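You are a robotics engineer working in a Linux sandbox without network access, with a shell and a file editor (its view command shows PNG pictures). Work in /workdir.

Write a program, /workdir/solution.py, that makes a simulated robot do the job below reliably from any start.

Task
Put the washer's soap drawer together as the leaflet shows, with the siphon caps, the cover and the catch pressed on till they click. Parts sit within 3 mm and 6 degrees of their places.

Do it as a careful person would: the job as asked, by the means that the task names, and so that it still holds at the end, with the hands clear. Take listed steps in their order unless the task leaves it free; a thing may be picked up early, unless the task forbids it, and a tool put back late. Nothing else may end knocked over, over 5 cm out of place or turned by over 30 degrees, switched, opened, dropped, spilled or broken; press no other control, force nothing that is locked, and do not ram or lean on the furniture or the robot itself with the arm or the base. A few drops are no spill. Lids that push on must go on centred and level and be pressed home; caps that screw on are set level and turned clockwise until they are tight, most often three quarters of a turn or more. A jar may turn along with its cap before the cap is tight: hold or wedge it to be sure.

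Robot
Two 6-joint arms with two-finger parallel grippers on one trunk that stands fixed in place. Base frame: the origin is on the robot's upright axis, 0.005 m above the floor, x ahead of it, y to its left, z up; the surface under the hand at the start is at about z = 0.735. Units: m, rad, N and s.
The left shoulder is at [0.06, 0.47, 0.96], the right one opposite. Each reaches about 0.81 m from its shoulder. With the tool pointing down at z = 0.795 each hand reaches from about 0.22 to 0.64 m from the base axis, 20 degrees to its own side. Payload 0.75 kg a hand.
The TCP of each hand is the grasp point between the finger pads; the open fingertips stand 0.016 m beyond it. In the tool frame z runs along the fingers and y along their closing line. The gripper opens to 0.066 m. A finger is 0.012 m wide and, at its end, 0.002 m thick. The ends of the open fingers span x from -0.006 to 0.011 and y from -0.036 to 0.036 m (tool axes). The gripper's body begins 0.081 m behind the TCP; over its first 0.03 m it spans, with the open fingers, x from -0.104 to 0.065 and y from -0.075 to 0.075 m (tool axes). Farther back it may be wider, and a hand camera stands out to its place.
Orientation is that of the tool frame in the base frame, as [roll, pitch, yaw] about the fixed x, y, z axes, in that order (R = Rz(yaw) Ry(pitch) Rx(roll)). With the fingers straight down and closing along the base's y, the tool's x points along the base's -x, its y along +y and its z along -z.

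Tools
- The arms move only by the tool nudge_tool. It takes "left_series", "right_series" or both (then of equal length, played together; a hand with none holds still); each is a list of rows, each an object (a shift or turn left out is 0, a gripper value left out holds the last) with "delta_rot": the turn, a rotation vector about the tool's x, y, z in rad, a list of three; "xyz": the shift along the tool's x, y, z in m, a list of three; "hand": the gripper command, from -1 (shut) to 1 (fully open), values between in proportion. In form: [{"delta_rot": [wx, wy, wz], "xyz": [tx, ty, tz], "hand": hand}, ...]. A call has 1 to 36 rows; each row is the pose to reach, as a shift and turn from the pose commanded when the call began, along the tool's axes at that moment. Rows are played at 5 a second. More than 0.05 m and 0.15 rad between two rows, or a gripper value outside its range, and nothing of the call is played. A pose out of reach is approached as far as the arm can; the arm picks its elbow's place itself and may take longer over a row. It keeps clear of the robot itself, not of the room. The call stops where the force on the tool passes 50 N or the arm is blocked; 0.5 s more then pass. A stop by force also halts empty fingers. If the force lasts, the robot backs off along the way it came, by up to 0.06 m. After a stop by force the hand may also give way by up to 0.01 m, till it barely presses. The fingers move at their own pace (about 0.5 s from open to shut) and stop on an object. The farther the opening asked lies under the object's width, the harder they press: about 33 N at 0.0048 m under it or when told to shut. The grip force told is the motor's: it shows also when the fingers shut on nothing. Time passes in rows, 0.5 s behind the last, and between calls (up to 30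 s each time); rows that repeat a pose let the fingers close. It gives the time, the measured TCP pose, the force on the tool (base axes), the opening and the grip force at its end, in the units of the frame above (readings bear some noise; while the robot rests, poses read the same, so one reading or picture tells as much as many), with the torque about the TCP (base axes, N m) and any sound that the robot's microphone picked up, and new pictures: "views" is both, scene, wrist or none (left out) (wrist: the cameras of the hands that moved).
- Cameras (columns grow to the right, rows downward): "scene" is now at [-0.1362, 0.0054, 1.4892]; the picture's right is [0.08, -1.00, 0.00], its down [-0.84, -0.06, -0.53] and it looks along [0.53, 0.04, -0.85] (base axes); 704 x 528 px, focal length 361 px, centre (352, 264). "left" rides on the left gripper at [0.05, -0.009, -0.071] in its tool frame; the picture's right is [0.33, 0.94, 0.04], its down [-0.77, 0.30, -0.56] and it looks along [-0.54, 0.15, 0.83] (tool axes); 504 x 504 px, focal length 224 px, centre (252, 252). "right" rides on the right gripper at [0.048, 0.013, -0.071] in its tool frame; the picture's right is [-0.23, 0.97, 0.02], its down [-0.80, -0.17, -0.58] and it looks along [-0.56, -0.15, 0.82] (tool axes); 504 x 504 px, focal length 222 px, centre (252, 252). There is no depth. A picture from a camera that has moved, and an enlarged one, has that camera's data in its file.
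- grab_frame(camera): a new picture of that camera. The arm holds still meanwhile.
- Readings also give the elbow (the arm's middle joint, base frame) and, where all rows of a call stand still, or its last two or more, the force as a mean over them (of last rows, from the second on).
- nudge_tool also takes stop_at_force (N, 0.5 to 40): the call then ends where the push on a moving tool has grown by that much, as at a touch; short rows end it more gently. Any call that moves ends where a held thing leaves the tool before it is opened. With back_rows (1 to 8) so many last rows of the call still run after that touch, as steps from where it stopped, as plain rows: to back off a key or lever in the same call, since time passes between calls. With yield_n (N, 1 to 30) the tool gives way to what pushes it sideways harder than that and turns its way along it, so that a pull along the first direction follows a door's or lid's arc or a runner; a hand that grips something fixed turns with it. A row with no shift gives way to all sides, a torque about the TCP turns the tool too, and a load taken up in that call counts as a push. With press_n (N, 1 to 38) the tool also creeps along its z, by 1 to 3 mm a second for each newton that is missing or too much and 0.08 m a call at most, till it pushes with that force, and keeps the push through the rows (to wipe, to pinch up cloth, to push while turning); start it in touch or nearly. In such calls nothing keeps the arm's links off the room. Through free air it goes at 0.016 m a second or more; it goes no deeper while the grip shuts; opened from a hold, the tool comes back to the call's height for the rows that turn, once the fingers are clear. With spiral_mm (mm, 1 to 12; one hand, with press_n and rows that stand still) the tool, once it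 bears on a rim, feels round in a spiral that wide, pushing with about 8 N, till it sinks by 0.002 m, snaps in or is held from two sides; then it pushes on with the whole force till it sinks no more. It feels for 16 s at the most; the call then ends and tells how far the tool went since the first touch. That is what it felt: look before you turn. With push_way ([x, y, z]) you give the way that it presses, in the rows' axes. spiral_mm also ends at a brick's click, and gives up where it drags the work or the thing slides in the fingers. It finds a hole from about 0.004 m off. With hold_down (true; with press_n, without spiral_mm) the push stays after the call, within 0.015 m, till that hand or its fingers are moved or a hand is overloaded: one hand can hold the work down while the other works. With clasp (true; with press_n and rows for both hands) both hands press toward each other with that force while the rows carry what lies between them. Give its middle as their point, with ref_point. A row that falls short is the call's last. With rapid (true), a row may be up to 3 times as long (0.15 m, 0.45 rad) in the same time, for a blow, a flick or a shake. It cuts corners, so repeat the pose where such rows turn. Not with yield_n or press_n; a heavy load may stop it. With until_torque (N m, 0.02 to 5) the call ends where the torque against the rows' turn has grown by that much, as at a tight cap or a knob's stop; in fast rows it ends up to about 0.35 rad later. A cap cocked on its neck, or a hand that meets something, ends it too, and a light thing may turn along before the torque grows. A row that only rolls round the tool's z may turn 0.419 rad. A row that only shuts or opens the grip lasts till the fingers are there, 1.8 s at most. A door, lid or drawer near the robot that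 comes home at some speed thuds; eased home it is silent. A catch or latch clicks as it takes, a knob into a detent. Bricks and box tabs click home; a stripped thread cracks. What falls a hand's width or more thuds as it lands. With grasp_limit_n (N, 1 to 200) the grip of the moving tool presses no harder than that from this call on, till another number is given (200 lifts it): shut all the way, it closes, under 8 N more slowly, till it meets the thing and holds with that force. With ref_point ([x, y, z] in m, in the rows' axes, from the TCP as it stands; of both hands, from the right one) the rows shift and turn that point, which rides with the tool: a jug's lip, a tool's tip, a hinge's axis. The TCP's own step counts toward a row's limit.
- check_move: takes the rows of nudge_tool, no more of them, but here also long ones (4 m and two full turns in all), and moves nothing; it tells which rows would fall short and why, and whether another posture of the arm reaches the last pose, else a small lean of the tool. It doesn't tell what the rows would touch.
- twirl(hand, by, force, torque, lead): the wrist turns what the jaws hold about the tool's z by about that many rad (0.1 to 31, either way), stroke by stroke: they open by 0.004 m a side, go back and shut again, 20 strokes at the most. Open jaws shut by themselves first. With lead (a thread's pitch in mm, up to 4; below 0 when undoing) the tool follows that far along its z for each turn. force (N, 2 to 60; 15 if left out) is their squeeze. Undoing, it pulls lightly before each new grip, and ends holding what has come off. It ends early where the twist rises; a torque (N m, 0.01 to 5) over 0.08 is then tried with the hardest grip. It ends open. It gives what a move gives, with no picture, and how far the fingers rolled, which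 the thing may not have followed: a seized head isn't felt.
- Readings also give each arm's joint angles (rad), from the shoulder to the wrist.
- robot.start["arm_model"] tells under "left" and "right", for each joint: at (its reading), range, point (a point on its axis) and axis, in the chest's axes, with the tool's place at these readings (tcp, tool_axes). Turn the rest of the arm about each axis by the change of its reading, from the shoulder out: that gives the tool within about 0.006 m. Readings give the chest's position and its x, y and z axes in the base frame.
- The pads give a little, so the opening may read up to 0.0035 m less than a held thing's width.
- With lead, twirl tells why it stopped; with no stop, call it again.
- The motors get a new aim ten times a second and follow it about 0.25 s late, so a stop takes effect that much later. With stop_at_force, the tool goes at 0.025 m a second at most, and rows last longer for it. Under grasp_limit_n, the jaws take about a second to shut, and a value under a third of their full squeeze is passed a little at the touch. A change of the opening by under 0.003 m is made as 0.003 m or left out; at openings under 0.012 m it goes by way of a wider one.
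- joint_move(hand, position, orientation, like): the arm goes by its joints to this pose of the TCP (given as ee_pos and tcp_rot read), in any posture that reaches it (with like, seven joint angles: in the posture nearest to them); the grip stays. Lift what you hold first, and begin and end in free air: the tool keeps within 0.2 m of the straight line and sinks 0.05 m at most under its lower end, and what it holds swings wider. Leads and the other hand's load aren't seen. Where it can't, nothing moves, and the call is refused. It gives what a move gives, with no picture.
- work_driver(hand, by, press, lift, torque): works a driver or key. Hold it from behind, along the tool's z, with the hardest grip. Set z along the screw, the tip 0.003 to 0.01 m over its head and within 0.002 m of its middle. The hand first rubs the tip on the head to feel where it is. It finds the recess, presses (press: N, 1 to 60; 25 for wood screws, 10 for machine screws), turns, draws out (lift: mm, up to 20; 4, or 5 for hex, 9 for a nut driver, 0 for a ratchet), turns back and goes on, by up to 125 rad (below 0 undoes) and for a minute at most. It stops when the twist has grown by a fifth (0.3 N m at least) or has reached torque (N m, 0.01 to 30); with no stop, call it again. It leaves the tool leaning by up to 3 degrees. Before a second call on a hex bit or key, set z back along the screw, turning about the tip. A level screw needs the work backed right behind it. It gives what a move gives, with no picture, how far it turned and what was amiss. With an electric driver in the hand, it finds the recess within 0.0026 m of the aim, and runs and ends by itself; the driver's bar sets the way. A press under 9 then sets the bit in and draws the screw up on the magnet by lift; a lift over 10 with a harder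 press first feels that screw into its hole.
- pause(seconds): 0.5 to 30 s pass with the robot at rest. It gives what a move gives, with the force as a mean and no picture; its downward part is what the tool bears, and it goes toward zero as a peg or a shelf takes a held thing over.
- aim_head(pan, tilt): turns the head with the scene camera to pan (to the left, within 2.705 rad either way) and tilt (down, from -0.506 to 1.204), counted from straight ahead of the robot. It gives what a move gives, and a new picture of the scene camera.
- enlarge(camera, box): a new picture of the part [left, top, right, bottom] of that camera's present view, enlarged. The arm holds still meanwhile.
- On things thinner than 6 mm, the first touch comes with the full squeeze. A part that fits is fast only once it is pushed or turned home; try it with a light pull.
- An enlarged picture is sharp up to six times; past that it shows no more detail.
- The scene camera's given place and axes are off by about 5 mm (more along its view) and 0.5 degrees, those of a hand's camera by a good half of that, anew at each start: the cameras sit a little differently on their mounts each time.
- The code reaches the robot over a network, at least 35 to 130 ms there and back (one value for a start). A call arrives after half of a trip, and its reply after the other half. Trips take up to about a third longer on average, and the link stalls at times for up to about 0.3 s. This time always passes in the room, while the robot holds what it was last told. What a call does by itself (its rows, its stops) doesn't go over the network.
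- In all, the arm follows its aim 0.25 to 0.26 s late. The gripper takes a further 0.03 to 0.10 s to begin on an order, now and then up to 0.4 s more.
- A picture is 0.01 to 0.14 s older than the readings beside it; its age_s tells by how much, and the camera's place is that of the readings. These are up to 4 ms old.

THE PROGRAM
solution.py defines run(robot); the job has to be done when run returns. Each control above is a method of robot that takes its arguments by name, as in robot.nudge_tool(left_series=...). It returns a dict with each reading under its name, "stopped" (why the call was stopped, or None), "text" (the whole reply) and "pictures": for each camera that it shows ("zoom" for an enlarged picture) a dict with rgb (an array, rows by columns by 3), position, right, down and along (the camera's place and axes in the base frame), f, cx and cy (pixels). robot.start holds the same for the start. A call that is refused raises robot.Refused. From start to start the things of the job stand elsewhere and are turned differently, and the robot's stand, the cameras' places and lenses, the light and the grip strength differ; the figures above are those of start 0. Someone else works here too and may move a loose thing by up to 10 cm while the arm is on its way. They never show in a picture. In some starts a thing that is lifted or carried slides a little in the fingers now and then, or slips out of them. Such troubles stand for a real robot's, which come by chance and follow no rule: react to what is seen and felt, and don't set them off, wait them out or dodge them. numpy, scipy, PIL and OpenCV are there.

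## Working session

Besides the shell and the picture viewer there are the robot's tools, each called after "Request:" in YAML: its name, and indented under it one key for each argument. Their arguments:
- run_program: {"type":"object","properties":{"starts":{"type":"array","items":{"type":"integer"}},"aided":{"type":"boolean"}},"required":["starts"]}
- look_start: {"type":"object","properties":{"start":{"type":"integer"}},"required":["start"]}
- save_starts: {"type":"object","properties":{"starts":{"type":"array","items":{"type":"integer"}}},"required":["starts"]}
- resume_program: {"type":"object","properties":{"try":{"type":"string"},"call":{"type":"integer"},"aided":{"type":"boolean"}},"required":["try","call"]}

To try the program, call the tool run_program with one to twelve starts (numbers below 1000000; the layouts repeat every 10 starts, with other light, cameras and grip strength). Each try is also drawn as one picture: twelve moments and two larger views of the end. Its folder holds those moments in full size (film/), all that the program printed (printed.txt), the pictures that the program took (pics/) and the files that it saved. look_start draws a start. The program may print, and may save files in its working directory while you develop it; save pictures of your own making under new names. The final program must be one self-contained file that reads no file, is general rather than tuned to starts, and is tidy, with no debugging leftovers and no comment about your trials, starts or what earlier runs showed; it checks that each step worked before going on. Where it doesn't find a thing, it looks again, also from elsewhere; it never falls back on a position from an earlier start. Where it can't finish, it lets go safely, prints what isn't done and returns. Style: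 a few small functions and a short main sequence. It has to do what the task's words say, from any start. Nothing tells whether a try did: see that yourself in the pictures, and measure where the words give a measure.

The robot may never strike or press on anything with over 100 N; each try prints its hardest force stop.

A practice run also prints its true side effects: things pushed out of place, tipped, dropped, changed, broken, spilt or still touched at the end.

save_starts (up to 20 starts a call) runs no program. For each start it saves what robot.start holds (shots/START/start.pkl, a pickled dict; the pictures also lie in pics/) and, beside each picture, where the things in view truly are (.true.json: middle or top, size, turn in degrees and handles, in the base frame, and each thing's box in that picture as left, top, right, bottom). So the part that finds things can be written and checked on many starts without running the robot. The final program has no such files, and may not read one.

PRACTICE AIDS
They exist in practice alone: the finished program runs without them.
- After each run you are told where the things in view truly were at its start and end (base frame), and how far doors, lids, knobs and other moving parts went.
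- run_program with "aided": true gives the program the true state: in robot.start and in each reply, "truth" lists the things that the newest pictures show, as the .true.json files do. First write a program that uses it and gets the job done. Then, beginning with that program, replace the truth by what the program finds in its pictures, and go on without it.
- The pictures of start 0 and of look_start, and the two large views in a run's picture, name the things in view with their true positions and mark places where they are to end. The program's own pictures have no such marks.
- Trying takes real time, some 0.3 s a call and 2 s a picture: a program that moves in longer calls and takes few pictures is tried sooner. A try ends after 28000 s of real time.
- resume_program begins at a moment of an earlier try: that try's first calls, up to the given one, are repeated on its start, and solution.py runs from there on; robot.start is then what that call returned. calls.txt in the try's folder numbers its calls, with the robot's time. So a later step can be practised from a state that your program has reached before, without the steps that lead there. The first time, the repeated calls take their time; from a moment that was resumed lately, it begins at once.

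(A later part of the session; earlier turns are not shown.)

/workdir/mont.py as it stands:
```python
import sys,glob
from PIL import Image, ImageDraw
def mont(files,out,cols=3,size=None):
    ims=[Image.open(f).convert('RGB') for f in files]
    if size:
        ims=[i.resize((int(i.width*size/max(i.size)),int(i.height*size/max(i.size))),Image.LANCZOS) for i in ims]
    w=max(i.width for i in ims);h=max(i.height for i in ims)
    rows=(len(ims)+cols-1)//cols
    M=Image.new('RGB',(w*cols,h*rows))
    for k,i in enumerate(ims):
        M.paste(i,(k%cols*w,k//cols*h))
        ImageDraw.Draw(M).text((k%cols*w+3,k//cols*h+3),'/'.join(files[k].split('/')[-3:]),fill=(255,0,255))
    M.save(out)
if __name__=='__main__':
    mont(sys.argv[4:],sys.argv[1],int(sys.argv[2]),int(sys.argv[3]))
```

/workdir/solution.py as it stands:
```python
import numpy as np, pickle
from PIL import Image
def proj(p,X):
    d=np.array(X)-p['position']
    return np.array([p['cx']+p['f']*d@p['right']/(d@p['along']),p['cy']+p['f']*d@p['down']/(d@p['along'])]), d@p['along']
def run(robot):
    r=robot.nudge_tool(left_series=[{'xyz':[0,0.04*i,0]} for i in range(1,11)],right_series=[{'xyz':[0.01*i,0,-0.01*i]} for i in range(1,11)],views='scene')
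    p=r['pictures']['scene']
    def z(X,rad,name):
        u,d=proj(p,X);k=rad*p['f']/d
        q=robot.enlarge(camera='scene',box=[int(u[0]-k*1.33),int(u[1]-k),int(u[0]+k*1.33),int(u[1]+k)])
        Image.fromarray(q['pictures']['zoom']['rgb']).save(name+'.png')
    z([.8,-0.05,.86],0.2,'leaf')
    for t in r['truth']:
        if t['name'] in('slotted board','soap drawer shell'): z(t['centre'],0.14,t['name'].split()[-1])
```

Request:
run_program:
  starts: [1,2,3,4,5,6,7,8,9,10,14,17]
  aided: true

```text
start 1: the program ran to its end; ended at 3 s after 4 calls; force stops 0; side effects: none; picture: runs/003_start1/film.png
truly, at the start (base frame, m): soap drawer shell middle [0.475, -0.082, 0.766], turned 92.0 degrees; liquid gate middle [0.443, -0.232, 0.782], turned 91.0 degrees; powder comb middle [0.47, -0.258, 0.782], turned 85.0 degrees; drawer front middle [0.577, 0.315, 0.777], turned 89.0 degrees; siphon cap middle [0.497, -0.474, 0.745], turned -66.0 degrees; siphon cap middle [0.665, -0.33, 0.745], turned 46.0 degrees; softener cover middle [0.474, 0.117, 0.747], turned -111.0 degrees; drawer catch middle [0.578, -0.259, 0.741], turned -49.0 degrees; slotted board middle [0.46, -0.296, 0.747], turned -90.0 degrees
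truly, at the end (base frame, m): soap drawer shell middle [0.475, -0.082, 0.766], turned 92.0 degrees; liquid gate middle [0.443, -0.232, 0.782], turned 91.0 degrees; powder comb middle [0.47, -0.258, 0.782], turned 85.0 degrees; drawer front middle [0.577, 0.315, 0.777], turned 89.0 degrees; siphon cap middle [0.497, -0.474, 0.745], turned -66.0 degrees; siphon cap middle [0.665, -0.33, 0.745], turned 46.0 degrees; softener cover middle [0.474, 0.117, 0.747], turned -111.0 degrees; drawer catch middle [0.578, -0.259, 0.741], turned -49.0 degrees; slotted board middle [0.46, -0.296, 0.747], turned -90.0 degrees

start 2: the program ran to its end; ended at 3 s after 3 calls; force stops 0; side effects: none; picture: runs/003_start2/film.png
truly, at the start (base frame, m): soap drawer shell middle [0.482, -0.026, 0.774], turned 94.0 degrees; liquid gate middle [0.409, -0.236, 0.79], turned 85.0 degrees; powder comb middle [0.469, -0.249, 0.79], turned 89.0 degrees; drawer front middle [0.67, 0.178, 0.785], turned -97.0 degrees; siphon cap middle [0.617, -0.357, 0.752], turned -99.0 degrees; siphon cap middle [0.511, -0.321, 0.761], turned 88.0 degrees; softener cover middle [0.406, 0.126, 0.755], turned 95.0 degrees; drawer catch middle [0.644, -0.123, 0.748], turned -175.0 degrees; slotted board middle [0.455, -0.291, 0.755], turned -93.0 degrees
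truly, at the end (base frame, m): soap drawer shell middle [0.482, -0.026, 0.774], turned 94.0 degrees; liquid gate middle [0.409, -0.236, 0.79], turned 85.0 degrees; powder comb middle [0.469, -0.249, 0.79], turned 89.0 degrees; drawer front middle [0.67, 0.178, 0.785], turned -97.0 degrees; siphon cap middle [0.617, -0.357, 0.752], turned -99.0 degrees; siphon cap middle [0.511, -0.321, 0.761], turned 88.0 degrees; softener cover middle [0.406, 0.126, 0.755], turned 95.0 degrees; drawer catch middle [0.644, -0.123, 0.748], turned -175.0 degrees

start 3: the program ran to its end; ended at 3 s after 3 calls; force stops 0; side effects: none; picture: runs/003_start3/film.png
truly, at the start (base frame, m): soap drawer shell middle [0.419, 0.102, 0.766], turned -81.0 degrees; liquid gate middle [0.459, -0.048, 0.782], turned 109.0 degrees; powder comb middle [0.418, -0.072, 0.782], turned 96.0 degrees; drawer front middle [0.597, 0.518, 0.776], turned 18.0 degrees; siphon cap middle [0.721, -0.205, 0.744], turned -46.0 degrees; siphon cap middle [0.405, -0.292, 0.744], turned 17.0 degrees; softener cover middle [0.661, 0.262, 0.747], turned 73.0 degrees; drawer catch middle [0.533, -0.277, 0.74], turned 113.0 degrees; slotted board middle [0.454, -0.111, 0.747], turned -84.0 degrees
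truly, at the end (base frame, m): soap drawer shell middle [0.419, 0.102, 0.766], turned -81.0 degrees; liquid gate middle [0.459, -0.048, 0.782], turned 109.0 degrees; powder comb middle [0.418, -0.072, 0.782], turned 96.0 degrees; drawer front middle [0.597, 0.518, 0.776], turned 18.0 degrees; siphon cap middle [0.721, -0.205, 0.744], turned -46.0 degrees; siphon cap middle [0.405, -0.292, 0.744], turned 17.0 degrees; softener cover middle [0.661, 0.262, 0.747], turned 73.0 degrees; drawer catch middle [0.533, -0.277, 0.74], turned 113.0 degrees

start 4: the program ran to its end; ended at 3 s after 3 calls; force stops 0; side effects: none; picture: runs/003_start4/film.png
truly, at the start (base frame, m): soap drawer shell middle [0.421, 0.024, 0.778], turned 88.0 degrees; liquid gate middle [0.431, -0.17, 0.793], turned 108.0 degrees; powder comb middle [0.471, -0.147, 0.793], turned 115.0 degrees; drawer front middle [0.602, 0.305, 0.788], turned 108.0 degrees; siphon cap middle [0.405, -0.263, 0.762], turned -112.0 degrees; siphon cap middle [0.427, -0.064, 0.757], turned -104.0 degrees; softener cover middle [0.457, 0.323, 0.76], turned -30.0 degrees; drawer catch middle [0.607, -0.111, 0.753], turned 102.0 degrees; slotted board middle [0.46, -0.197, 0.76], turned -65.0 degrees
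truly, at the end (base frame, m): soap drawer shell middle [0.421, 0.024, 0.778], turned 88.0 degrees; liquid gate middle [0.431, -0.17, 0.793], turned 108.0 degrees; powder comb middle [0.471, -0.147, 0.793], turned 115.0 degrees; drawer front middle [0.602, 0.305, 0.788], turned 108.0 degrees; siphon cap middle [0.405, -0.263, 0.762], turned -112.0 degrees; siphon cap middle [0.427, -0.064, 0.757], turned -104.0 degrees; softener cover middle [0.457, 0.323, 0.76], turned -30.0 degrees; drawer catch middle [0.607, -0.111, 0.753], turned 102.0 degrees

start 5: the program ran to its end; ended at 3 s after 4 calls; force stops 0; side effects: none; picture: runs/003_start5/film.png
truly, at the start (base frame, m): soap drawer shell middle [0.5, -0.073, 0.772], turned 68.0 degrees; liquid gate middle [0.338, -0.315, 0.786], turned -85.0 degrees; powder comb middle [0.413, -0.303, 0.786], turned 96.0 degrees; drawer front middle [0.528, 0.296, 0.782], turned 83.0 degrees; siphon cap middle [0.595, -0.256, 0.754], turned 12.0 degrees; siphon cap middle [0.588, -0.413, 0.754], turned -20.0 degrees; softener cover middle [0.565, 0.095, 0.756], turned -108.0 degrees; drawer catch middle [0.633, -0.168, 0.75], turned 170.0 degrees; slotted board middle [0.389, -0.343, 0.756], turned -84.0 degrees
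truly, at the end (base frame, m): soap drawer shell middle [0.5, -0.073, 0.772], turned 68.0 degrees; liquid gate middle [0.338, -0.315, 0.786], turned -85.0 degrees; powder comb middle [0.413, -0.303, 0.786], turned 96.0 degrees; drawer front middle [0.528, 0.296, 0.782], turned 83.0 degrees; siphon cap middle [0.595, -0.256, 0.754], turned 12.0 degrees; siphon cap middle [0.588, -0.413, 0.754], turned -20.0 degrees; softener cover middle [0.565, 0.095, 0.756], turned -108.0 degrees; drawer catch middle [0.633, -0.168, 0.75], turned 170.0 degrees; slotted board middle [0.389, -0.343, 0.756], turned -84.0 degrees

start 6: the program ran to its end; ended at 3 s after 4 calls; force stops 0; side effects: none; picture: runs/003_start6/film.png
truly, at the start (base frame, m): soap drawer shell middle [0.486, -0.011, 0.762], turned -1.0 degrees; liquid gate middle [0.456, -0.308, 0.777], turned 98.0 degrees; powder comb middle [0.494, -0.284, 0.777], turned 87.0 degrees; drawer front middle [0.665, 0.26, 0.772], turned 77.0 degrees; siphon cap middle [0.385, -0.334, 0.743], turned -124.0 degrees; siphon cap middle [0.589, -0.284, 0.743], turned -141.0 degrees; softener cover middle [0.489, 0.296, 0.745], turned 138.0 degrees; drawer catch middle [0.502, -0.446, 0.738], turned -171.0 degrees; slotted board middle [0.5, -0.325, 0.745], turned -83.0 degrees
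truly, at the end (base frame, m): soap drawer shell middle [0.486, -0.011, 0.762], turned -1.0 degrees; liquid gate middle [0.456, -0.308, 0.777], turned 98.0 degrees; powder comb middle [0.494, -0.284, 0.777], turned 87.0 degrees; drawer front middle [0.665, 0.26, 0.772], turned 77.0 degrees; siphon cap middle [0.385, -0.334, 0.743], turned -124.0 degrees; siphon cap middle [0.589, -0.284, 0.743], turned -141.0 degrees; softener cover middle [0.489, 0.296, 0.745], turned 138.0 degrees; drawer catch middle [0.502, -0.446, 0.738], turned -171.0 degrees; slotted board middle [0.5, -0.325, 0.745], turned -83.0 degrees

start 7: the program ran to its end; ended at 3 s after 3 calls; force stops 0; side effects: none; picture: runs/003_start7/film.png
truly, at the start (base frame, m): soap drawer shell middle [0.549, -0.011, 0.781], turned 69.0 degrees; liquid gate middle [0.544, -0.208, 0.796], turned 44.0 degrees; powder comb middle [0.58, -0.234, 0.796], turned 33.0 degrees; drawer front middle [0.464, 0.357, 0.791], turned 150.0 degrees; siphon cap middle [0.573, -0.32, 0.766], turned -34.0 degrees; siphon cap middle [0.654, -0.185, 0.76], turned 49.0 degrees; softener cover middle [0.401, 0.153, 0.762], turned 93.0 degrees; drawer catch middle [0.599, 0.19, 0.755], turned 114.0 degrees; slotted board middle [0.536, -0.259, 0.762], turned -136.0 degrees
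truly, at the end (base frame, m): soap drawer shell middle [0.549, -0.011, 0.781], turned 69.0 degrees; liquid gate middle [0.544, -0.208, 0.796], turned 44.0 degrees; powder comb middle [0.58, -0.234, 0.796], turned 33.0 degrees; drawer front middle [0.464, 0.357, 0.791], turned 150.0 degrees; siphon cap middle [0.573, -0.32, 0.766], turned -34.0 degrees; siphon cap middle [0.654, -0.185, 0.76], turned 49.0 degrees; softener cover middle [0.401, 0.153, 0.762], turned 93.0 degrees; drawer catch middle [0.599, 0.19, 0.755], turned 114.0 degrees

start 8: the program ran to its end; ended at 3 s after 3 calls; force stops 0; side effects: none; picture: runs/003_start8/film.png
truly, at the start (base frame, m): soap drawer shell middle [0.548, 0.033, 0.771], turned 95.0 degrees; liquid gate middle [0.485, -0.208, 0.786], turned 101.0 degrees; powder comb middle [0.523, -0.202, 0.786], turned 99.0 degrees; drawer front middle [0.432, 0.297, 0.781], turned 15.0 degrees; siphon cap middle [0.582, -0.093, 0.749], turned 45.0 degrees; siphon cap middle [0.415, -0.276, 0.749], turned -175.0 degrees; softener cover middle [0.522, 0.171, 0.751], turned -84.0 degrees; drawer catch middle [0.398, -0.222, 0.745], turned 129.0 degrees; slotted board middle [0.524, -0.243, 0.751], turned -79.0 degrees
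truly, at the end (base frame, m): soap drawer shell middle [0.548, 0.033, 0.771], turned 95.0 degrees; liquid gate middle [0.485, -0.208, 0.786], turned 101.0 degrees; powder comb middle [0.523, -0.202, 0.786], turned 99.0 degrees; drawer front middle [0.432, 0.297, 0.781], turned 15.0 degrees; siphon cap middle [0.582, -0.093, 0.749], turned 45.0 degrees; siphon cap middle [0.415, -0.276, 0.749], turned -175.0 degrees; softener cover middle [0.522, 0.171, 0.751], turned -84.0 degrees; drawer catch middle [0.398, -0.222, 0.745], turned 129.0 degrees

start 9: the program ran to its end; ended at 3 s after 3 calls; force stops 0; side effects: none; picture: runs/003_start9/film.png
truly, at the start (base frame, m): soap drawer shell middle [0.438, -0.07, 0.774], turned 91.0 degrees; liquid gate middle [0.544, -0.312, 0.789], turned 80.0 degrees; powder comb middle [0.605, -0.323, 0.789], turned 80.0 degrees; drawer front middle [0.624, 0.291, 0.784], turned 7.0 degrees; siphon cap middle [0.637, -0.164, 0.753], turned 22.0 degrees; siphon cap middle [0.423, -0.464, 0.753], turned -48.0 degrees; softener cover middle [0.444, 0.092, 0.755], turned -92.0 degrees; slotted board middle [0.567, -0.358, 0.755], turned -100.0 degrees
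truly, at the end (base frame, m): soap drawer shell middle [0.438, -0.07, 0.774], turned 91.0 degrees; liquid gate middle [0.544, -0.312, 0.789], turned 80.0 degrees; powder comb middle [0.605, -0.323, 0.789], turned 80.0 degrees; drawer front middle [0.624, 0.291, 0.784], turned 7.0 degrees; siphon cap middle [0.637, -0.164, 0.753], turned 22.0 degrees; siphon cap middle [0.423, -0.464, 0.753], turned -48.0 degrees; softener cover middle [0.444, 0.092, 0.755], turned -92.0 degrees

start 10: the program ran to its end; ended at 3 s after 3 calls; force stops 0; side effects: none; picture: runs/003_start10/film.png
truly, at the start (base frame, m): soap drawer shell middle [0.507, 0.119, 0.765], turned 96.0 degrees; liquid gate middle [0.471, -0.077, 0.779], turned 112.0 degrees; powder comb middle [0.505, -0.063, 0.779], turned 121.0 degrees; drawer front middle [0.575, 0.392, 0.774], turned -178.0 degrees; siphon cap middle [0.618, -0.292, 0.746], turned -55.0 degrees; siphon cap middle [0.705, -0.252, 0.746], turned -24.0 degrees; softener cover middle [0.507, 0.27, 0.748], turned -92.0 degrees; drawer catch middle [0.611, -0.035, 0.741], turned 48.0 degrees; slotted board middle [0.511, -0.102, 0.748], turned -68.0 degrees
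truly, at the end (base frame, m): soap drawer shell middle [0.507, 0.119, 0.765], turned 96.0 degrees; liquid gate middle [0.471, -0.077, 0.779], turned 112.0 degrees; powder comb middle [0.505, -0.063, 0.779], turned 121.0 degrees; drawer front middle [0.575, 0.392, 0.774], turned -178.0 degrees; siphon cap middle [0.618, -0.292, 0.746], turned -55.0 degrees; siphon cap middle [0.705, -0.252, 0.746], turned -24.0 degrees; softener cover middle [0.507, 0.27, 0.748], turned -92.0 degrees; drawer catch middle [0.611, -0.035, 0.741], turned 48.0 degrees

start 14: the program ran to its end; ended at 3 s after 4 calls; force stops 0; side effects: none; picture: runs/003_start14/film.png
truly, at the start (base frame, m): soap drawer shell middle [0.421, 0.024, 0.778], turned 88.0 degrees; liquid gate middle [0.431, -0.17, 0.793], turned 108.0 degrees; powder comb middle [0.471, -0.147, 0.793], turned 115.0 degrees; drawer front middle [0.602, 0.304, 0.788], turned 108.0 degrees; siphon cap middle [0.404, -0.264, 0.762], turned -109.0 degrees; siphon cap middle [0.423, -0.064, 0.757], turned -103.0 degrees; softener cover middle [0.457, 0.322, 0.76], turned -30.0 degrees; drawer catch middle [0.607, -0.111, 0.753], turned 102.0 degrees; slotted board middle [0.46, -0.197, 0.76], turned -65.0 degrees
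truly, at the end (base frame, m): soap drawer shell middle [0.421, 0.024, 0.778], turned 88.0 degrees; liquid gate middle [0.431, -0.17, 0.793], turned 108.0 degrees; powder comb middle [0.471, -0.147, 0.793], turned 115.0 degrees; drawer front middle [0.602, 0.304, 0.788], turned 108.0 degrees; siphon cap middle [0.404, -0.264, 0.762], turned -109.0 degrees; siphon cap middle [0.423, -0.064, 0.757], turned -103.0 degrees; softener cover middle [0.457, 0.322, 0.76], turned -30.0 degrees; drawer catch middle [0.607, -0.111, 0.753], turned 102.0 degrees; slotted board middle [0.46, -0.197, 0.76], turned -65.0 degrees

start 17: the program ran to its end; ended at 3 s after 4 calls; force stops 0; side effects: none; picture: runs/003_start17/film.png
truly, at the start (base frame, m): soap drawer shell middle [0.549, -0.011, 0.781], turned 69.0 degrees; liquid gate middle [0.544, -0.208, 0.796], turned 44.0 degrees; powder comb middle [0.58, -0.233, 0.796], turned 33.0 degrees; drawer front middle [0.464, 0.357, 0.791], turned 150.0 degrees; siphon cap middle [0.583, -0.374, 0.76], turned 85.0 degrees; siphon cap middle [0.65, -0.175, 0.76], turned 49.0 degrees; softener cover middle [0.401, 0.153, 0.762], turned 93.0 degrees; drawer catch middle [0.599, 0.19, 0.755], turned 114.0 degrees; slotted board middle [0.536, -0.259, 0.762], turned -136.0 degrees
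truly, at the end (base frame, m): soap drawer shell middle [0.549, -0.011, 0.781], turned 69.0 degrees; liquid gate middle [0.544, -0.208, 0.796], turned 44.0 degrees; powder comb middle [0.58, -0.233, 0.796], turned 33.0 degrees; drawer front middle [0.464, 0.357, 0.791], turned 150.0 degrees; siphon cap middle [0.583, -0.374, 0.76], turned 85.0 degrees; siphon cap middle [0.65, -0.175, 0.76], turned 49.0 degrees; softener cover middle [0.401, 0.153, 0.762], turned 93.0 degrees; drawer catch middle [0.599, 0.19, 0.755], turned 114.0 degrees; slotted board middle [0.536, -0.259, 0.762], turned -136.0 degrees
```

```bash
cd /workdir; python3 mont.py /tmp/a.png 4 520 runs/003_start*/leaf.png; python3 mont.py /tmp/b.png 4 480 runs/003_start*/board.png runs/003_start*/shell.png
```

```text
(no output)
```

View /tmp/a.png

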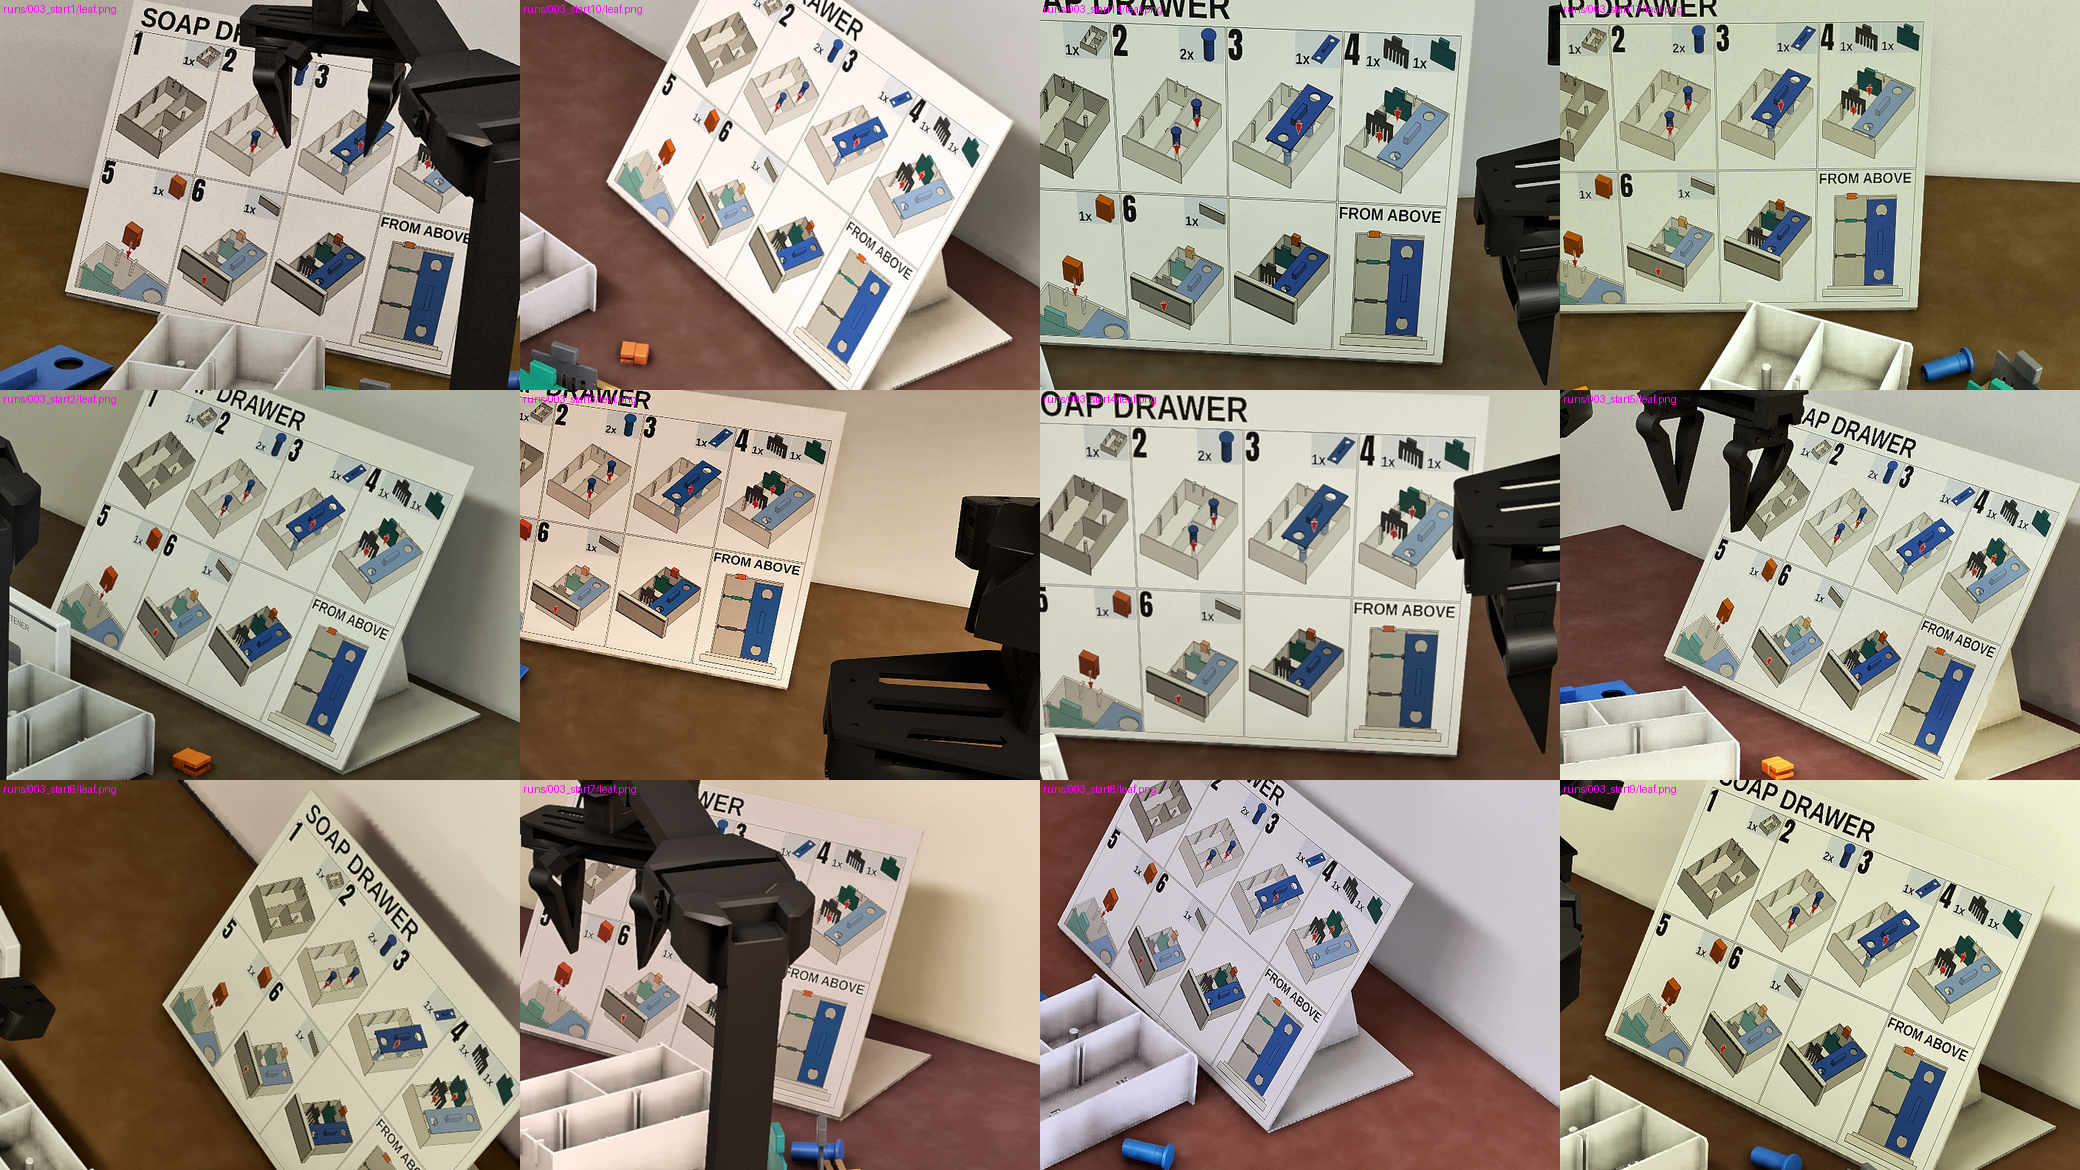

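View /tmp/b.png

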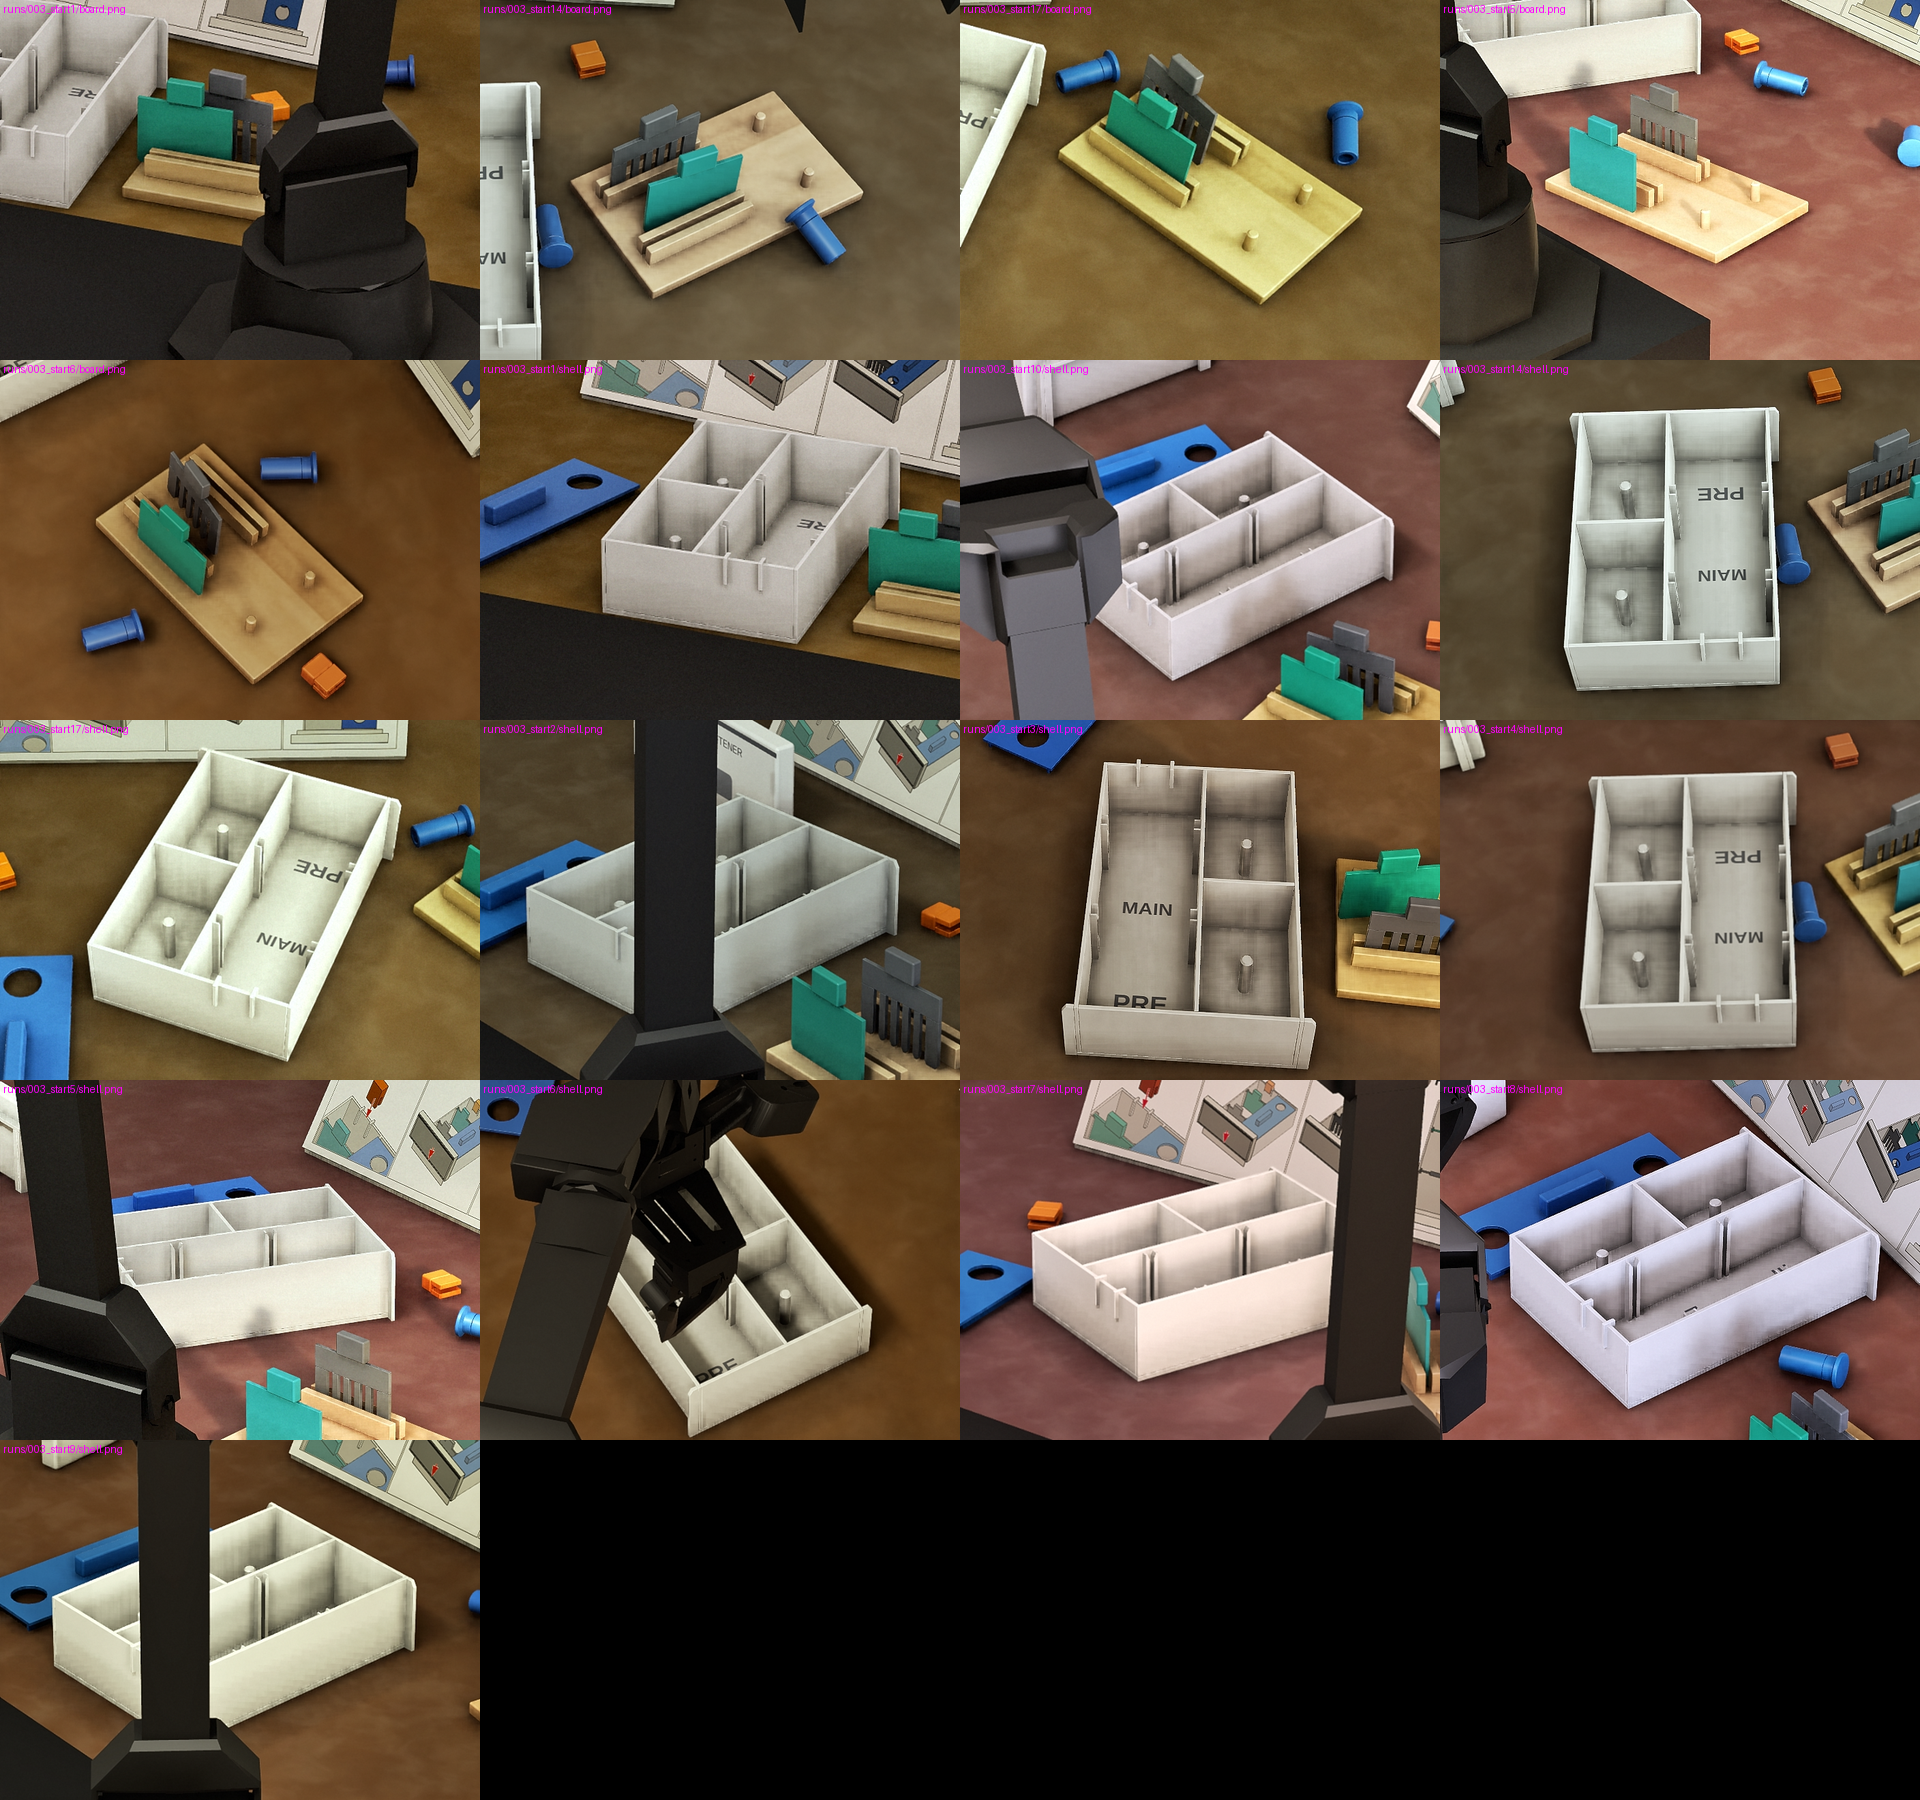

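```bash
cd /workdir; mkdir -p dev; cat > dev/base0.py <<'E'
import numpy as np, pickle, json
from scipy.spatial.transform import Rotation as Ro
np.set_printoptions(precision=4,suppress=True,linewidth=200)
def unit(v): v=np.array(v,float); return v/np.linalg.norm(v)
def pose(R=np.eye(3),p=(0,0,0)):
    T=np.eye(4);T[:3,:3]=R;T[:3,3]=p;return T
inv=np.linalg.inv
def rot(v): return Ro.from_rotvec(v).as_matrix()
def rv(R): return Ro.from_matrix(R[:3,:3]).as_rotvec()
def Rz(a): return rot([0,0,a])
def Ry(a): return rot([0,a,0])
def Rx(a): return rot([a,0,0])
SG={'left':-1,'right':1}
L1,L2,L3,A0=0.30585,0.3,0.1997,0.19595
def sh(h): return np.array([.06,-.47*SG[h],.96])
def fk(h,q):
    s=SG[h];B=Rz(s*q[0])
    w=sh(h)+B@(Ry(q[1]+A0)[:,2]*L1+Ry(q[1]+q[2])[:,2]*L2)
    R=B@Ry(q[1]+q[2])@Rz(s*q[3])@Ry(q[4])@Rz(s*q[5])
    return pose(R,w+R[:,2]*L3)
def ik(h,T):
    s=SG[h];w=T[:3,3]-T[:3,2]*L3-sh(h);az=np.arctan2(w[1],w[0]);d=np.linalg.norm(w)
    if d>0.598: return None
    e=np.arccos((d*d-L1*L1-L2*L2)/(2*L1*L2));a=np.arccos(w[2]/d)-np.arctan2(L2*np.sin(e),L1+L2*np.cos(e))
    M=(Rz(az)@Ry(a+e)).T@T[:3,:3]
    q=np.array([s*az,a-A0,e+A0,s*np.arctan2(M[1,2],M[0,2]),np.arccos(M[2,2]),s*np.arctan2(M[2,1],-M[2,0])])
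    if q[4]>2.15 or q[4]<.25 or abs(q[5])>3 or abs(q[3])>2.2 or q[1]>1.2: return None
    return q
def camT(p): return pose(Ro.from_matrix(np.array([p['right'],p['down'],p['along']]).T).as_matrix(),p['position'])
class Bot:
    def __init__(s,robot):
        s.robot=robot;s.r=robot.start;s.log=[];s.keep('start',{},s.r)
        s.cmd={h:s.T(h) for h in SG}
        s.cam={h:inv(s.T(h))@camT(s.r['pictures'][h]) for h in SG}
    def keep(s,n,k,r):
        d={a:b for a,b in r.items() if a!='pictures'};d['call']=n;d['args']=k
        d['pictures']=r.get('pictures',{});s.log.append(d)
    def call(s,n,**k):
        s.r=getattr(s.robot,n)(**k);s.keep(n,k,s.r);return s.r
    def save(s): pickle.dump(s.log,open('log.pkl','wb'))
    def T(s,h): return pose(Ro.from_euler('xyz',s.r[h+'_tcp_rot']).as_matrix(),s.r[h+'_ee_pos'])
    def q(s,h): return np.delete(s.r[h+'_joint angles'],2)
    def play(s,h,Ts,hand=None,**k):
        for i in range(0,len(Ts),36):
            rows=[]
            for T in Ts[i:i+36]:
                D=inv(s.cmd[h])@T;row={'xyz':D[:3,3].tolist(),'delta_rot':rv(D).tolist()}
                if hand is not None: row['hand']=hand
                rows.append(row)
            s.call('nudge_tool',**{h+'_series':rows},**k);s.cmd[h]=T
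            if s.r['stopped']: print('STOP',s.r['stopped'])
    def goto(s,h,T,**k):
        q0=ik(h,s.cmd[h]);q1=ik(h,T)
        n=1
        while True:
            Ts=[fk(h,q0+(q1-q0)*t) for t in np.linspace(0,1,n+1)]
            if all(np.linalg.norm(a[:3,3]-b[:3,3])<.04 and np.linalg.norm(rv(inv(a)@b))<.14 for a,b in zip(Ts,Ts[1:])):break
            n+=1
        s.play(h,Ts[1:]+[Ts[-1]],**k)
    def view_pose(s,h,X,az,el,dist,roll=0):
        """camera at azimuth/elevation from X; X lands above the fingers in the picture"""
        az,el=np.radians([az,el])
        d=-np.array([np.cos(az)*np.cos(el),np.sin(az)*np.cos(el),np.sin(el)])
        y=np.array([np.sin(az),-np.cos(az),0]);R=np.array([np.cross(y,d),y,d]).T@Rz(np.radians(roll))@Ry(np.radians(20))
        return pose(R,np.array(X)-d*dist-R@s.cam[h][:3,3])
    def zoom(s,h,X,rad,p):
        d=inv(camT(p))@np.r_[X,1];u=np.array([p['cx'],p['cy']])+p['f']*d[:2]/d[2];k=max(42,rad*p['f']/d[2]);k=min(k,250)
        u=np.clip(u,k,504-k)
        return s.call('enlarge',camera=h,box=[int(u[0]-k),int(u[1]-k),int(u[0]-k)+int(2*k),int(u[1]-k)+int(2*k)])
E
cat dev/base0.py - > solution.py <<'E'
def run(robot):
    b=Bot(robot)
    tr={t['name']:np.array(t['centre']) for t in robot.start['truth']}
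    b.goto('right',fk('right',np.array([-.1,-.2,1.8,0,1.5,0])))
    def tour(h,name,views,rad):
        for v in views:
            T=b.view_pose(h,tr[name],*v)
            if ik(h,T) is None or T[2,3]<.83: print('skip',name,v);continue
            b.goto(h,T);r=b.call('grab_frame',camera=h)
            print(len(b.log)-1,name,v,(b.T(h)[:3,3]-T[:3,3])*1000,np.degrees(b.q(h)-ik(h,T)),r[h+'_ft_force'])
            b.zoom(h,tr[name],rad,r['pictures'][h])
    tour('left','soap drawer shell',[(180,85,.24),(180,60,.22),(130,55,.22),(90,60,.22),(90,80,.2),(45,60,.22),(0,70,.22),(225,60,.22),(270,70,.22),(150,40,.24),(0,50,.22,180)],.14)
    tour('left','softener cover',[(180,85,.24),(180,50,.24),(90,60,.24)],.12)
    tour('left','drawer front',[(180,88,.22),(180,50,.22),(120,50,.22),(240,50,.22),(270,60,.22),(215,35,.22)],.12)
    b.goto('left',fk('left',np.array([-.1,-.2,1.8,0,1.5,0])))
    tour('right','liquid gate',[(200,85,.2),(200,50,.2),(250,50,.2),(290,50,.2),(200,30,.2)],.07)
    tour('right','powder comb',[(20,65,.2),(330,60,.2)],.07)
    tour('right','drawer catch',[(200,70,.2),(250,55,.22),(150,60,.22)],.03)
    tour('right','slotted board',[(200,85,.24),(250,55,.22)],.13)
    tr['c']=np.array([.614,-.292,.746])
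    tour('right','c',[(200,85,.2),(250,55,.2),(120,55,.2),(60,65,.2)],.03)
    b.save()
E
```

```text
(no output)
```

Request:
run_program:
  starts: [0]
  aided: true

```text
start 0: the program crashed; ended at 5 s after 3 calls; force stops 0; side effects: none; picture: runs/004_start0/film.png
truly, at the start (base frame, m): soap drawer shell middle [0.507, 0.119, 0.765], turned 96.0 degrees; liquid gate middle [0.471, -0.077, 0.779], turned 112.0 degrees; powder comb middle [0.505, -0.063, 0.779], turned 121.0 degrees; drawer front middle [0.575, 0.392, 0.774], turned -178.0 degrees; siphon cap middle [0.614, -0.292, 0.746], turned -49.0 degrees; siphon cap middle [0.71, -0.248, 0.746], turned -24.0 degrees; softener cover middle [0.507, 0.27, 0.748], turned -92.0 degrees; drawer catch middle [0.611, -0.035, 0.741], turned 48.0 degrees; slotted board middle [0.511, -0.102, 0.748], turned -68.0 degrees
truly, at the end (base frame, m): soap drawer shell middle [0.507, 0.119, 0.765], turned 96.0 degrees; liquid gate middle [0.471, -0.077, 0.779], turned 112.0 degrees; powder comb middle [0.505, -0.063, 0.779], turned 121.0 degrees; drawer front middle [0.575, 0.392, 0.774], turned -178.0 degrees; siphon cap middle [0.614, -0.292, 0.746], turned -49.0 degrees; siphon cap middle [0.71, -0.248, 0.746], turned -24.0 degrees; softener cover middle [0.507, 0.27, 0.748], turned -92.0 degrees; drawer catch middle [0.611, -0.035, 0.741], turned 48.0 degrees; slotted board middle [0.511, -0.102, 0.748], turned -68.0 degrees; leaflet middle [0.859, 0.008, 0.878], turned -92.0 degrees
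skip soap drawer shell (180, 85, 0.24)
Traceback (most recent call last):
  File "solution.py", line 81, in run
    tour('left','soap drawer shell',[(180,85,.24),(180,60,.22),(130,55,.22),(90,60,.22),(90,80,.2),(45,60,.22),(0,70,.22),(225,60,.22),(270,70,.22),(150,40,.24),(0,50,.22,180)],.14)
    ~~~~^^^^^^^^^^^^^^^^^^^^^^^^^^^^^^^^^^^^^^^^^^^^^^^^^^^^^^^^^^^^^^^^^^^^^^^^^^^^^^^^^^^^^^^^^^^^^^^^^^^^^^^^^^^^^^^^^^^^^^^^^^^^^^^^^^^^^^^^^^^^^^^^^^^^^^^^^^^^^^^^^^^^^^^^^^^^^
  File "solution.py", line 79, in tour
    print(len(b.log)-1,name,v,(b.T(h)[:3,3]-T[:3,3])*1000,np.degrees(b.q(h)-ik(h,T)),r[h+'_ft_force'])
                               ~~~^^^
  File "solution.py", line 41, in T
    def T(s,h): return pose(Ro.from_euler('xyz',s.r[h+'_tcp_rot']).as_matrix(),s.r[h+'_ee_pos'])
                                                ~~~^^^^^^^^^^^^^^
KeyError: 'left_tcp_rot'
```

```bash
cd /workdir; python3 - <<'E'
for f in ['dev/base0.py','solution.py']:
    s=open(f).read()
    s=s.replace("s.r=getattr(s.robot,n)(**k);s.keep(n,k,s.r);return s.r","s.r={**s.r,'pictures':{},**getattr(s.robot,n)(**k)};s.keep(n,k,s.r);return s.r")
    s=s.replace("def view_pose(s,h,X,az,el,dist,roll=0):","""def view_pose(s,h,X,az,el,dist,roll=0):
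        for dr in (0,30,-30,60,-60,90,-90,180):
          for off in (20,10,0):
            T=s.view_pose1(h,X,az,el,dist,roll+dr,off)
            if ik(h,T) is not None and T[2,3]>.835: return T
        return T
    def view_pose1(s,h,X,az,el,dist,roll,off):""").replace("np.radians(20)","np.radians(off)")
    open(f,'w').write(s)
E
```

```text
(no output)
```

Request:
run_program:
  starts: [0]
  aided: true

```text
start 0: the program ran to its end; ended at 113 s after 102 calls; force stops 0; side effects: none; picture: runs/005_start0/film.png
truly, at the start (base frame, m): soap drawer shell middle [0.507, 0.119, 0.765], turned 96.0 degrees; liquid gate middle [0.471, -0.077, 0.779], turned 112.0 degrees; powder comb middle [0.505, -0.063, 0.779], turned 121.0 degrees; drawer front middle [0.575, 0.392, 0.774], turned -178.0 degrees; siphon cap middle [0.614, -0.292, 0.746], turned -49.0 degrees; siphon cap middle [0.71, -0.248, 0.746], turned -24.0 degrees; softener cover middle [0.507, 0.27, 0.748], turned -92.0 degrees; drawer catch middle [0.611, -0.035, 0.741], turned 48.0 degrees; slotted board middle [0.511, -0.102, 0.748], turned -68.0 degrees
truly, at the end (base frame, m): soap drawer shell middle [0.507, 0.119, 0.765], turned 96.0 degrees; liquid gate middle [0.471, -0.077, 0.779], turned 112.0 degrees; powder comb middle [0.505, -0.063, 0.779], turned 121.0 degrees; drawer front middle [0.575, 0.392, 0.774], turned -178.0 degrees; siphon cap middle [0.614, -0.292, 0.746], turned -49.0 degrees; siphon cap middle [0.71, -0.248, 0.746], turned -24.0 degrees; softener cover middle [0.507, 0.27, 0.748], turned -92.0 degrees; drawer catch middle [0.611, -0.035, 0.741], turned 48.0 degrees; slotted board middle [0.511, -0.102, 0.748], turned -68.0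 degrees; leaflet middle [0.859, 0.008, 0.878], turned -92.0 degrees
-1.2266 -3.5697 -1.3922] [-0.0418 -0.0364  0.4132  1.0511 -0.2025 -0.4491] [-12.0, 1.5, -2.5]
46 drawer front (180, 50, 0.22) [ 0.2368 -1.8697 -7.756 ] [-0.2199  1.2995 -0.5987  1.5587  0.3742 -1.1272] [7.4, -0.7, -1.7]
49 drawer front (120, 50, 0.22) [-1.7898 -4.5421 -1.056 ] [0.2651 0.0217 0.2183 0.7557 0.3568 0.019 ] [-6.5, -1.5, 0.3]
52 drawer front (240, 50, 0.22) [-1.2734 -1.4276 -0.356 ] [-0.048  -0.1372  0.0736  0.9729  0.0325 -0.6142] [-6.8, 3.7, -0.4]
55 drawer front (270, 60, 0.22) [-1.1303 -1.3866 -0.2578] [-0.028   0.0347 -0.0377  0.4984  0.1324 -0.4406] [-9.1, 3.3, -1.0]
58 drawer front (215, 35, 0.22) [-1.1409 -1.5248 -6.5168] [ 0.0852  0.9905 -0.6453  1.1675  0.3758 -0.4568] [5.9, -3.9, -2.8]
62 liquid gate (200, 85, 0.2) [-2.1017 -1.3601 -0.9641] [ 0.0688 -0.6477  1.4073 -0.2313 -0.4397 -0.3146] [-8.8, -7.7, -0.9]
65 liquid gate (200, 50, 0.2) [ 0.4423 -1.6085 -8.8564] [-0.3471  1.1336 -0.2669  0.6113  0.133  -0.3626] [5.4, 6.3, -1.4]
68 liquid gate (250, 50, 0.2) [-0.7911 -0.7196  2.1436] [-0.0627 -0.3389  0.1569  0.1246  0.3398  0.1308] [-3.3, -2.2, 1.1]
71 liquid gate (290, 50, 0.2) [-0.2915  0.0423  1.4436] [-0.0551 -0.0136 -0.3056  0.0621  0.4344  0.2677] [-8.5, -5.6, 0.1]
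74 liquid gate (200, 30, 0.2) [ 1.2804 -0.303  -5.1996] [-0.1045  0.8373 -0.4254  0.2942  0.1583 -0.3693] [3.0, 4.4, -3.5]
skip powder comb (20, 65, 0.2)
77 powder comb (330, 60, 0.2) [-0.6915  0.7577  1.4174] [ 0.0747  0.2075 -0.5391  0.061   0.398   0.1236] [-12.1, -6.7, -0.7]
80 drawer catch (200, 70, 0.2) [ -0.667   -1.1467 -15.3626] [-0.1746  2.1799 -1.6201  0.1893  1.1053  0.5577] [12.3, 8.6, -2.0]
83 drawer catch (250, 55, 0.22) [-1.4028  1.5097 -0.4532] [ 0.2034  0.1664 -0.4272 -0.2213  0.4567  0.7336] [-11.2, -6.1, -0.5]
86 drawer catch (150, 60, 0.22) [0.8993 0.6227 1.4872] [-0.1637  0.6093 -1.5435  0.4846  0.9976 -0.594 ] [-9.1, -8.9, -0.8]
89 slotted board (200, 85, 0.24) [ -0.7625   0.4567 -14.4756] [ 0.0232  2.2924 -1.7095  0.3944  1.0412  0.0324] [-1.5, -0.9, -2.5]
92 slotted board (250, 55, 0.22) [ -1.5641   0.9524 -10.7909] [ 0.2532  1.3929 -0.4913 -0.1875  0.3184  0.2949] [8.6, 5.3, -1.5]
95 c (200, 85, 0.2) [-1.1109  0.7243 -0.9888] [-0.1911  0.2419 -0.2594  0.6793  0.4623 -0.0673] [-12.8, -2.4, -1.4]
98 c (250, 55, 0.2) [ -2.9876   3.2727 -14.0078] [ 0.2229  1.5511 -0.0626  0.5513 -0.0293  0.2211] [11.3, 1.3, -3.0]
101 c (120, 55, 0.2) [0.1051 0.2659 0.4922] [-0.1375  0.0431 -0.2612  0.5208  0.1449 -0.1146] [-2.8, -1.1, 0.9]
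skip c (60, 65, 0.2)
```

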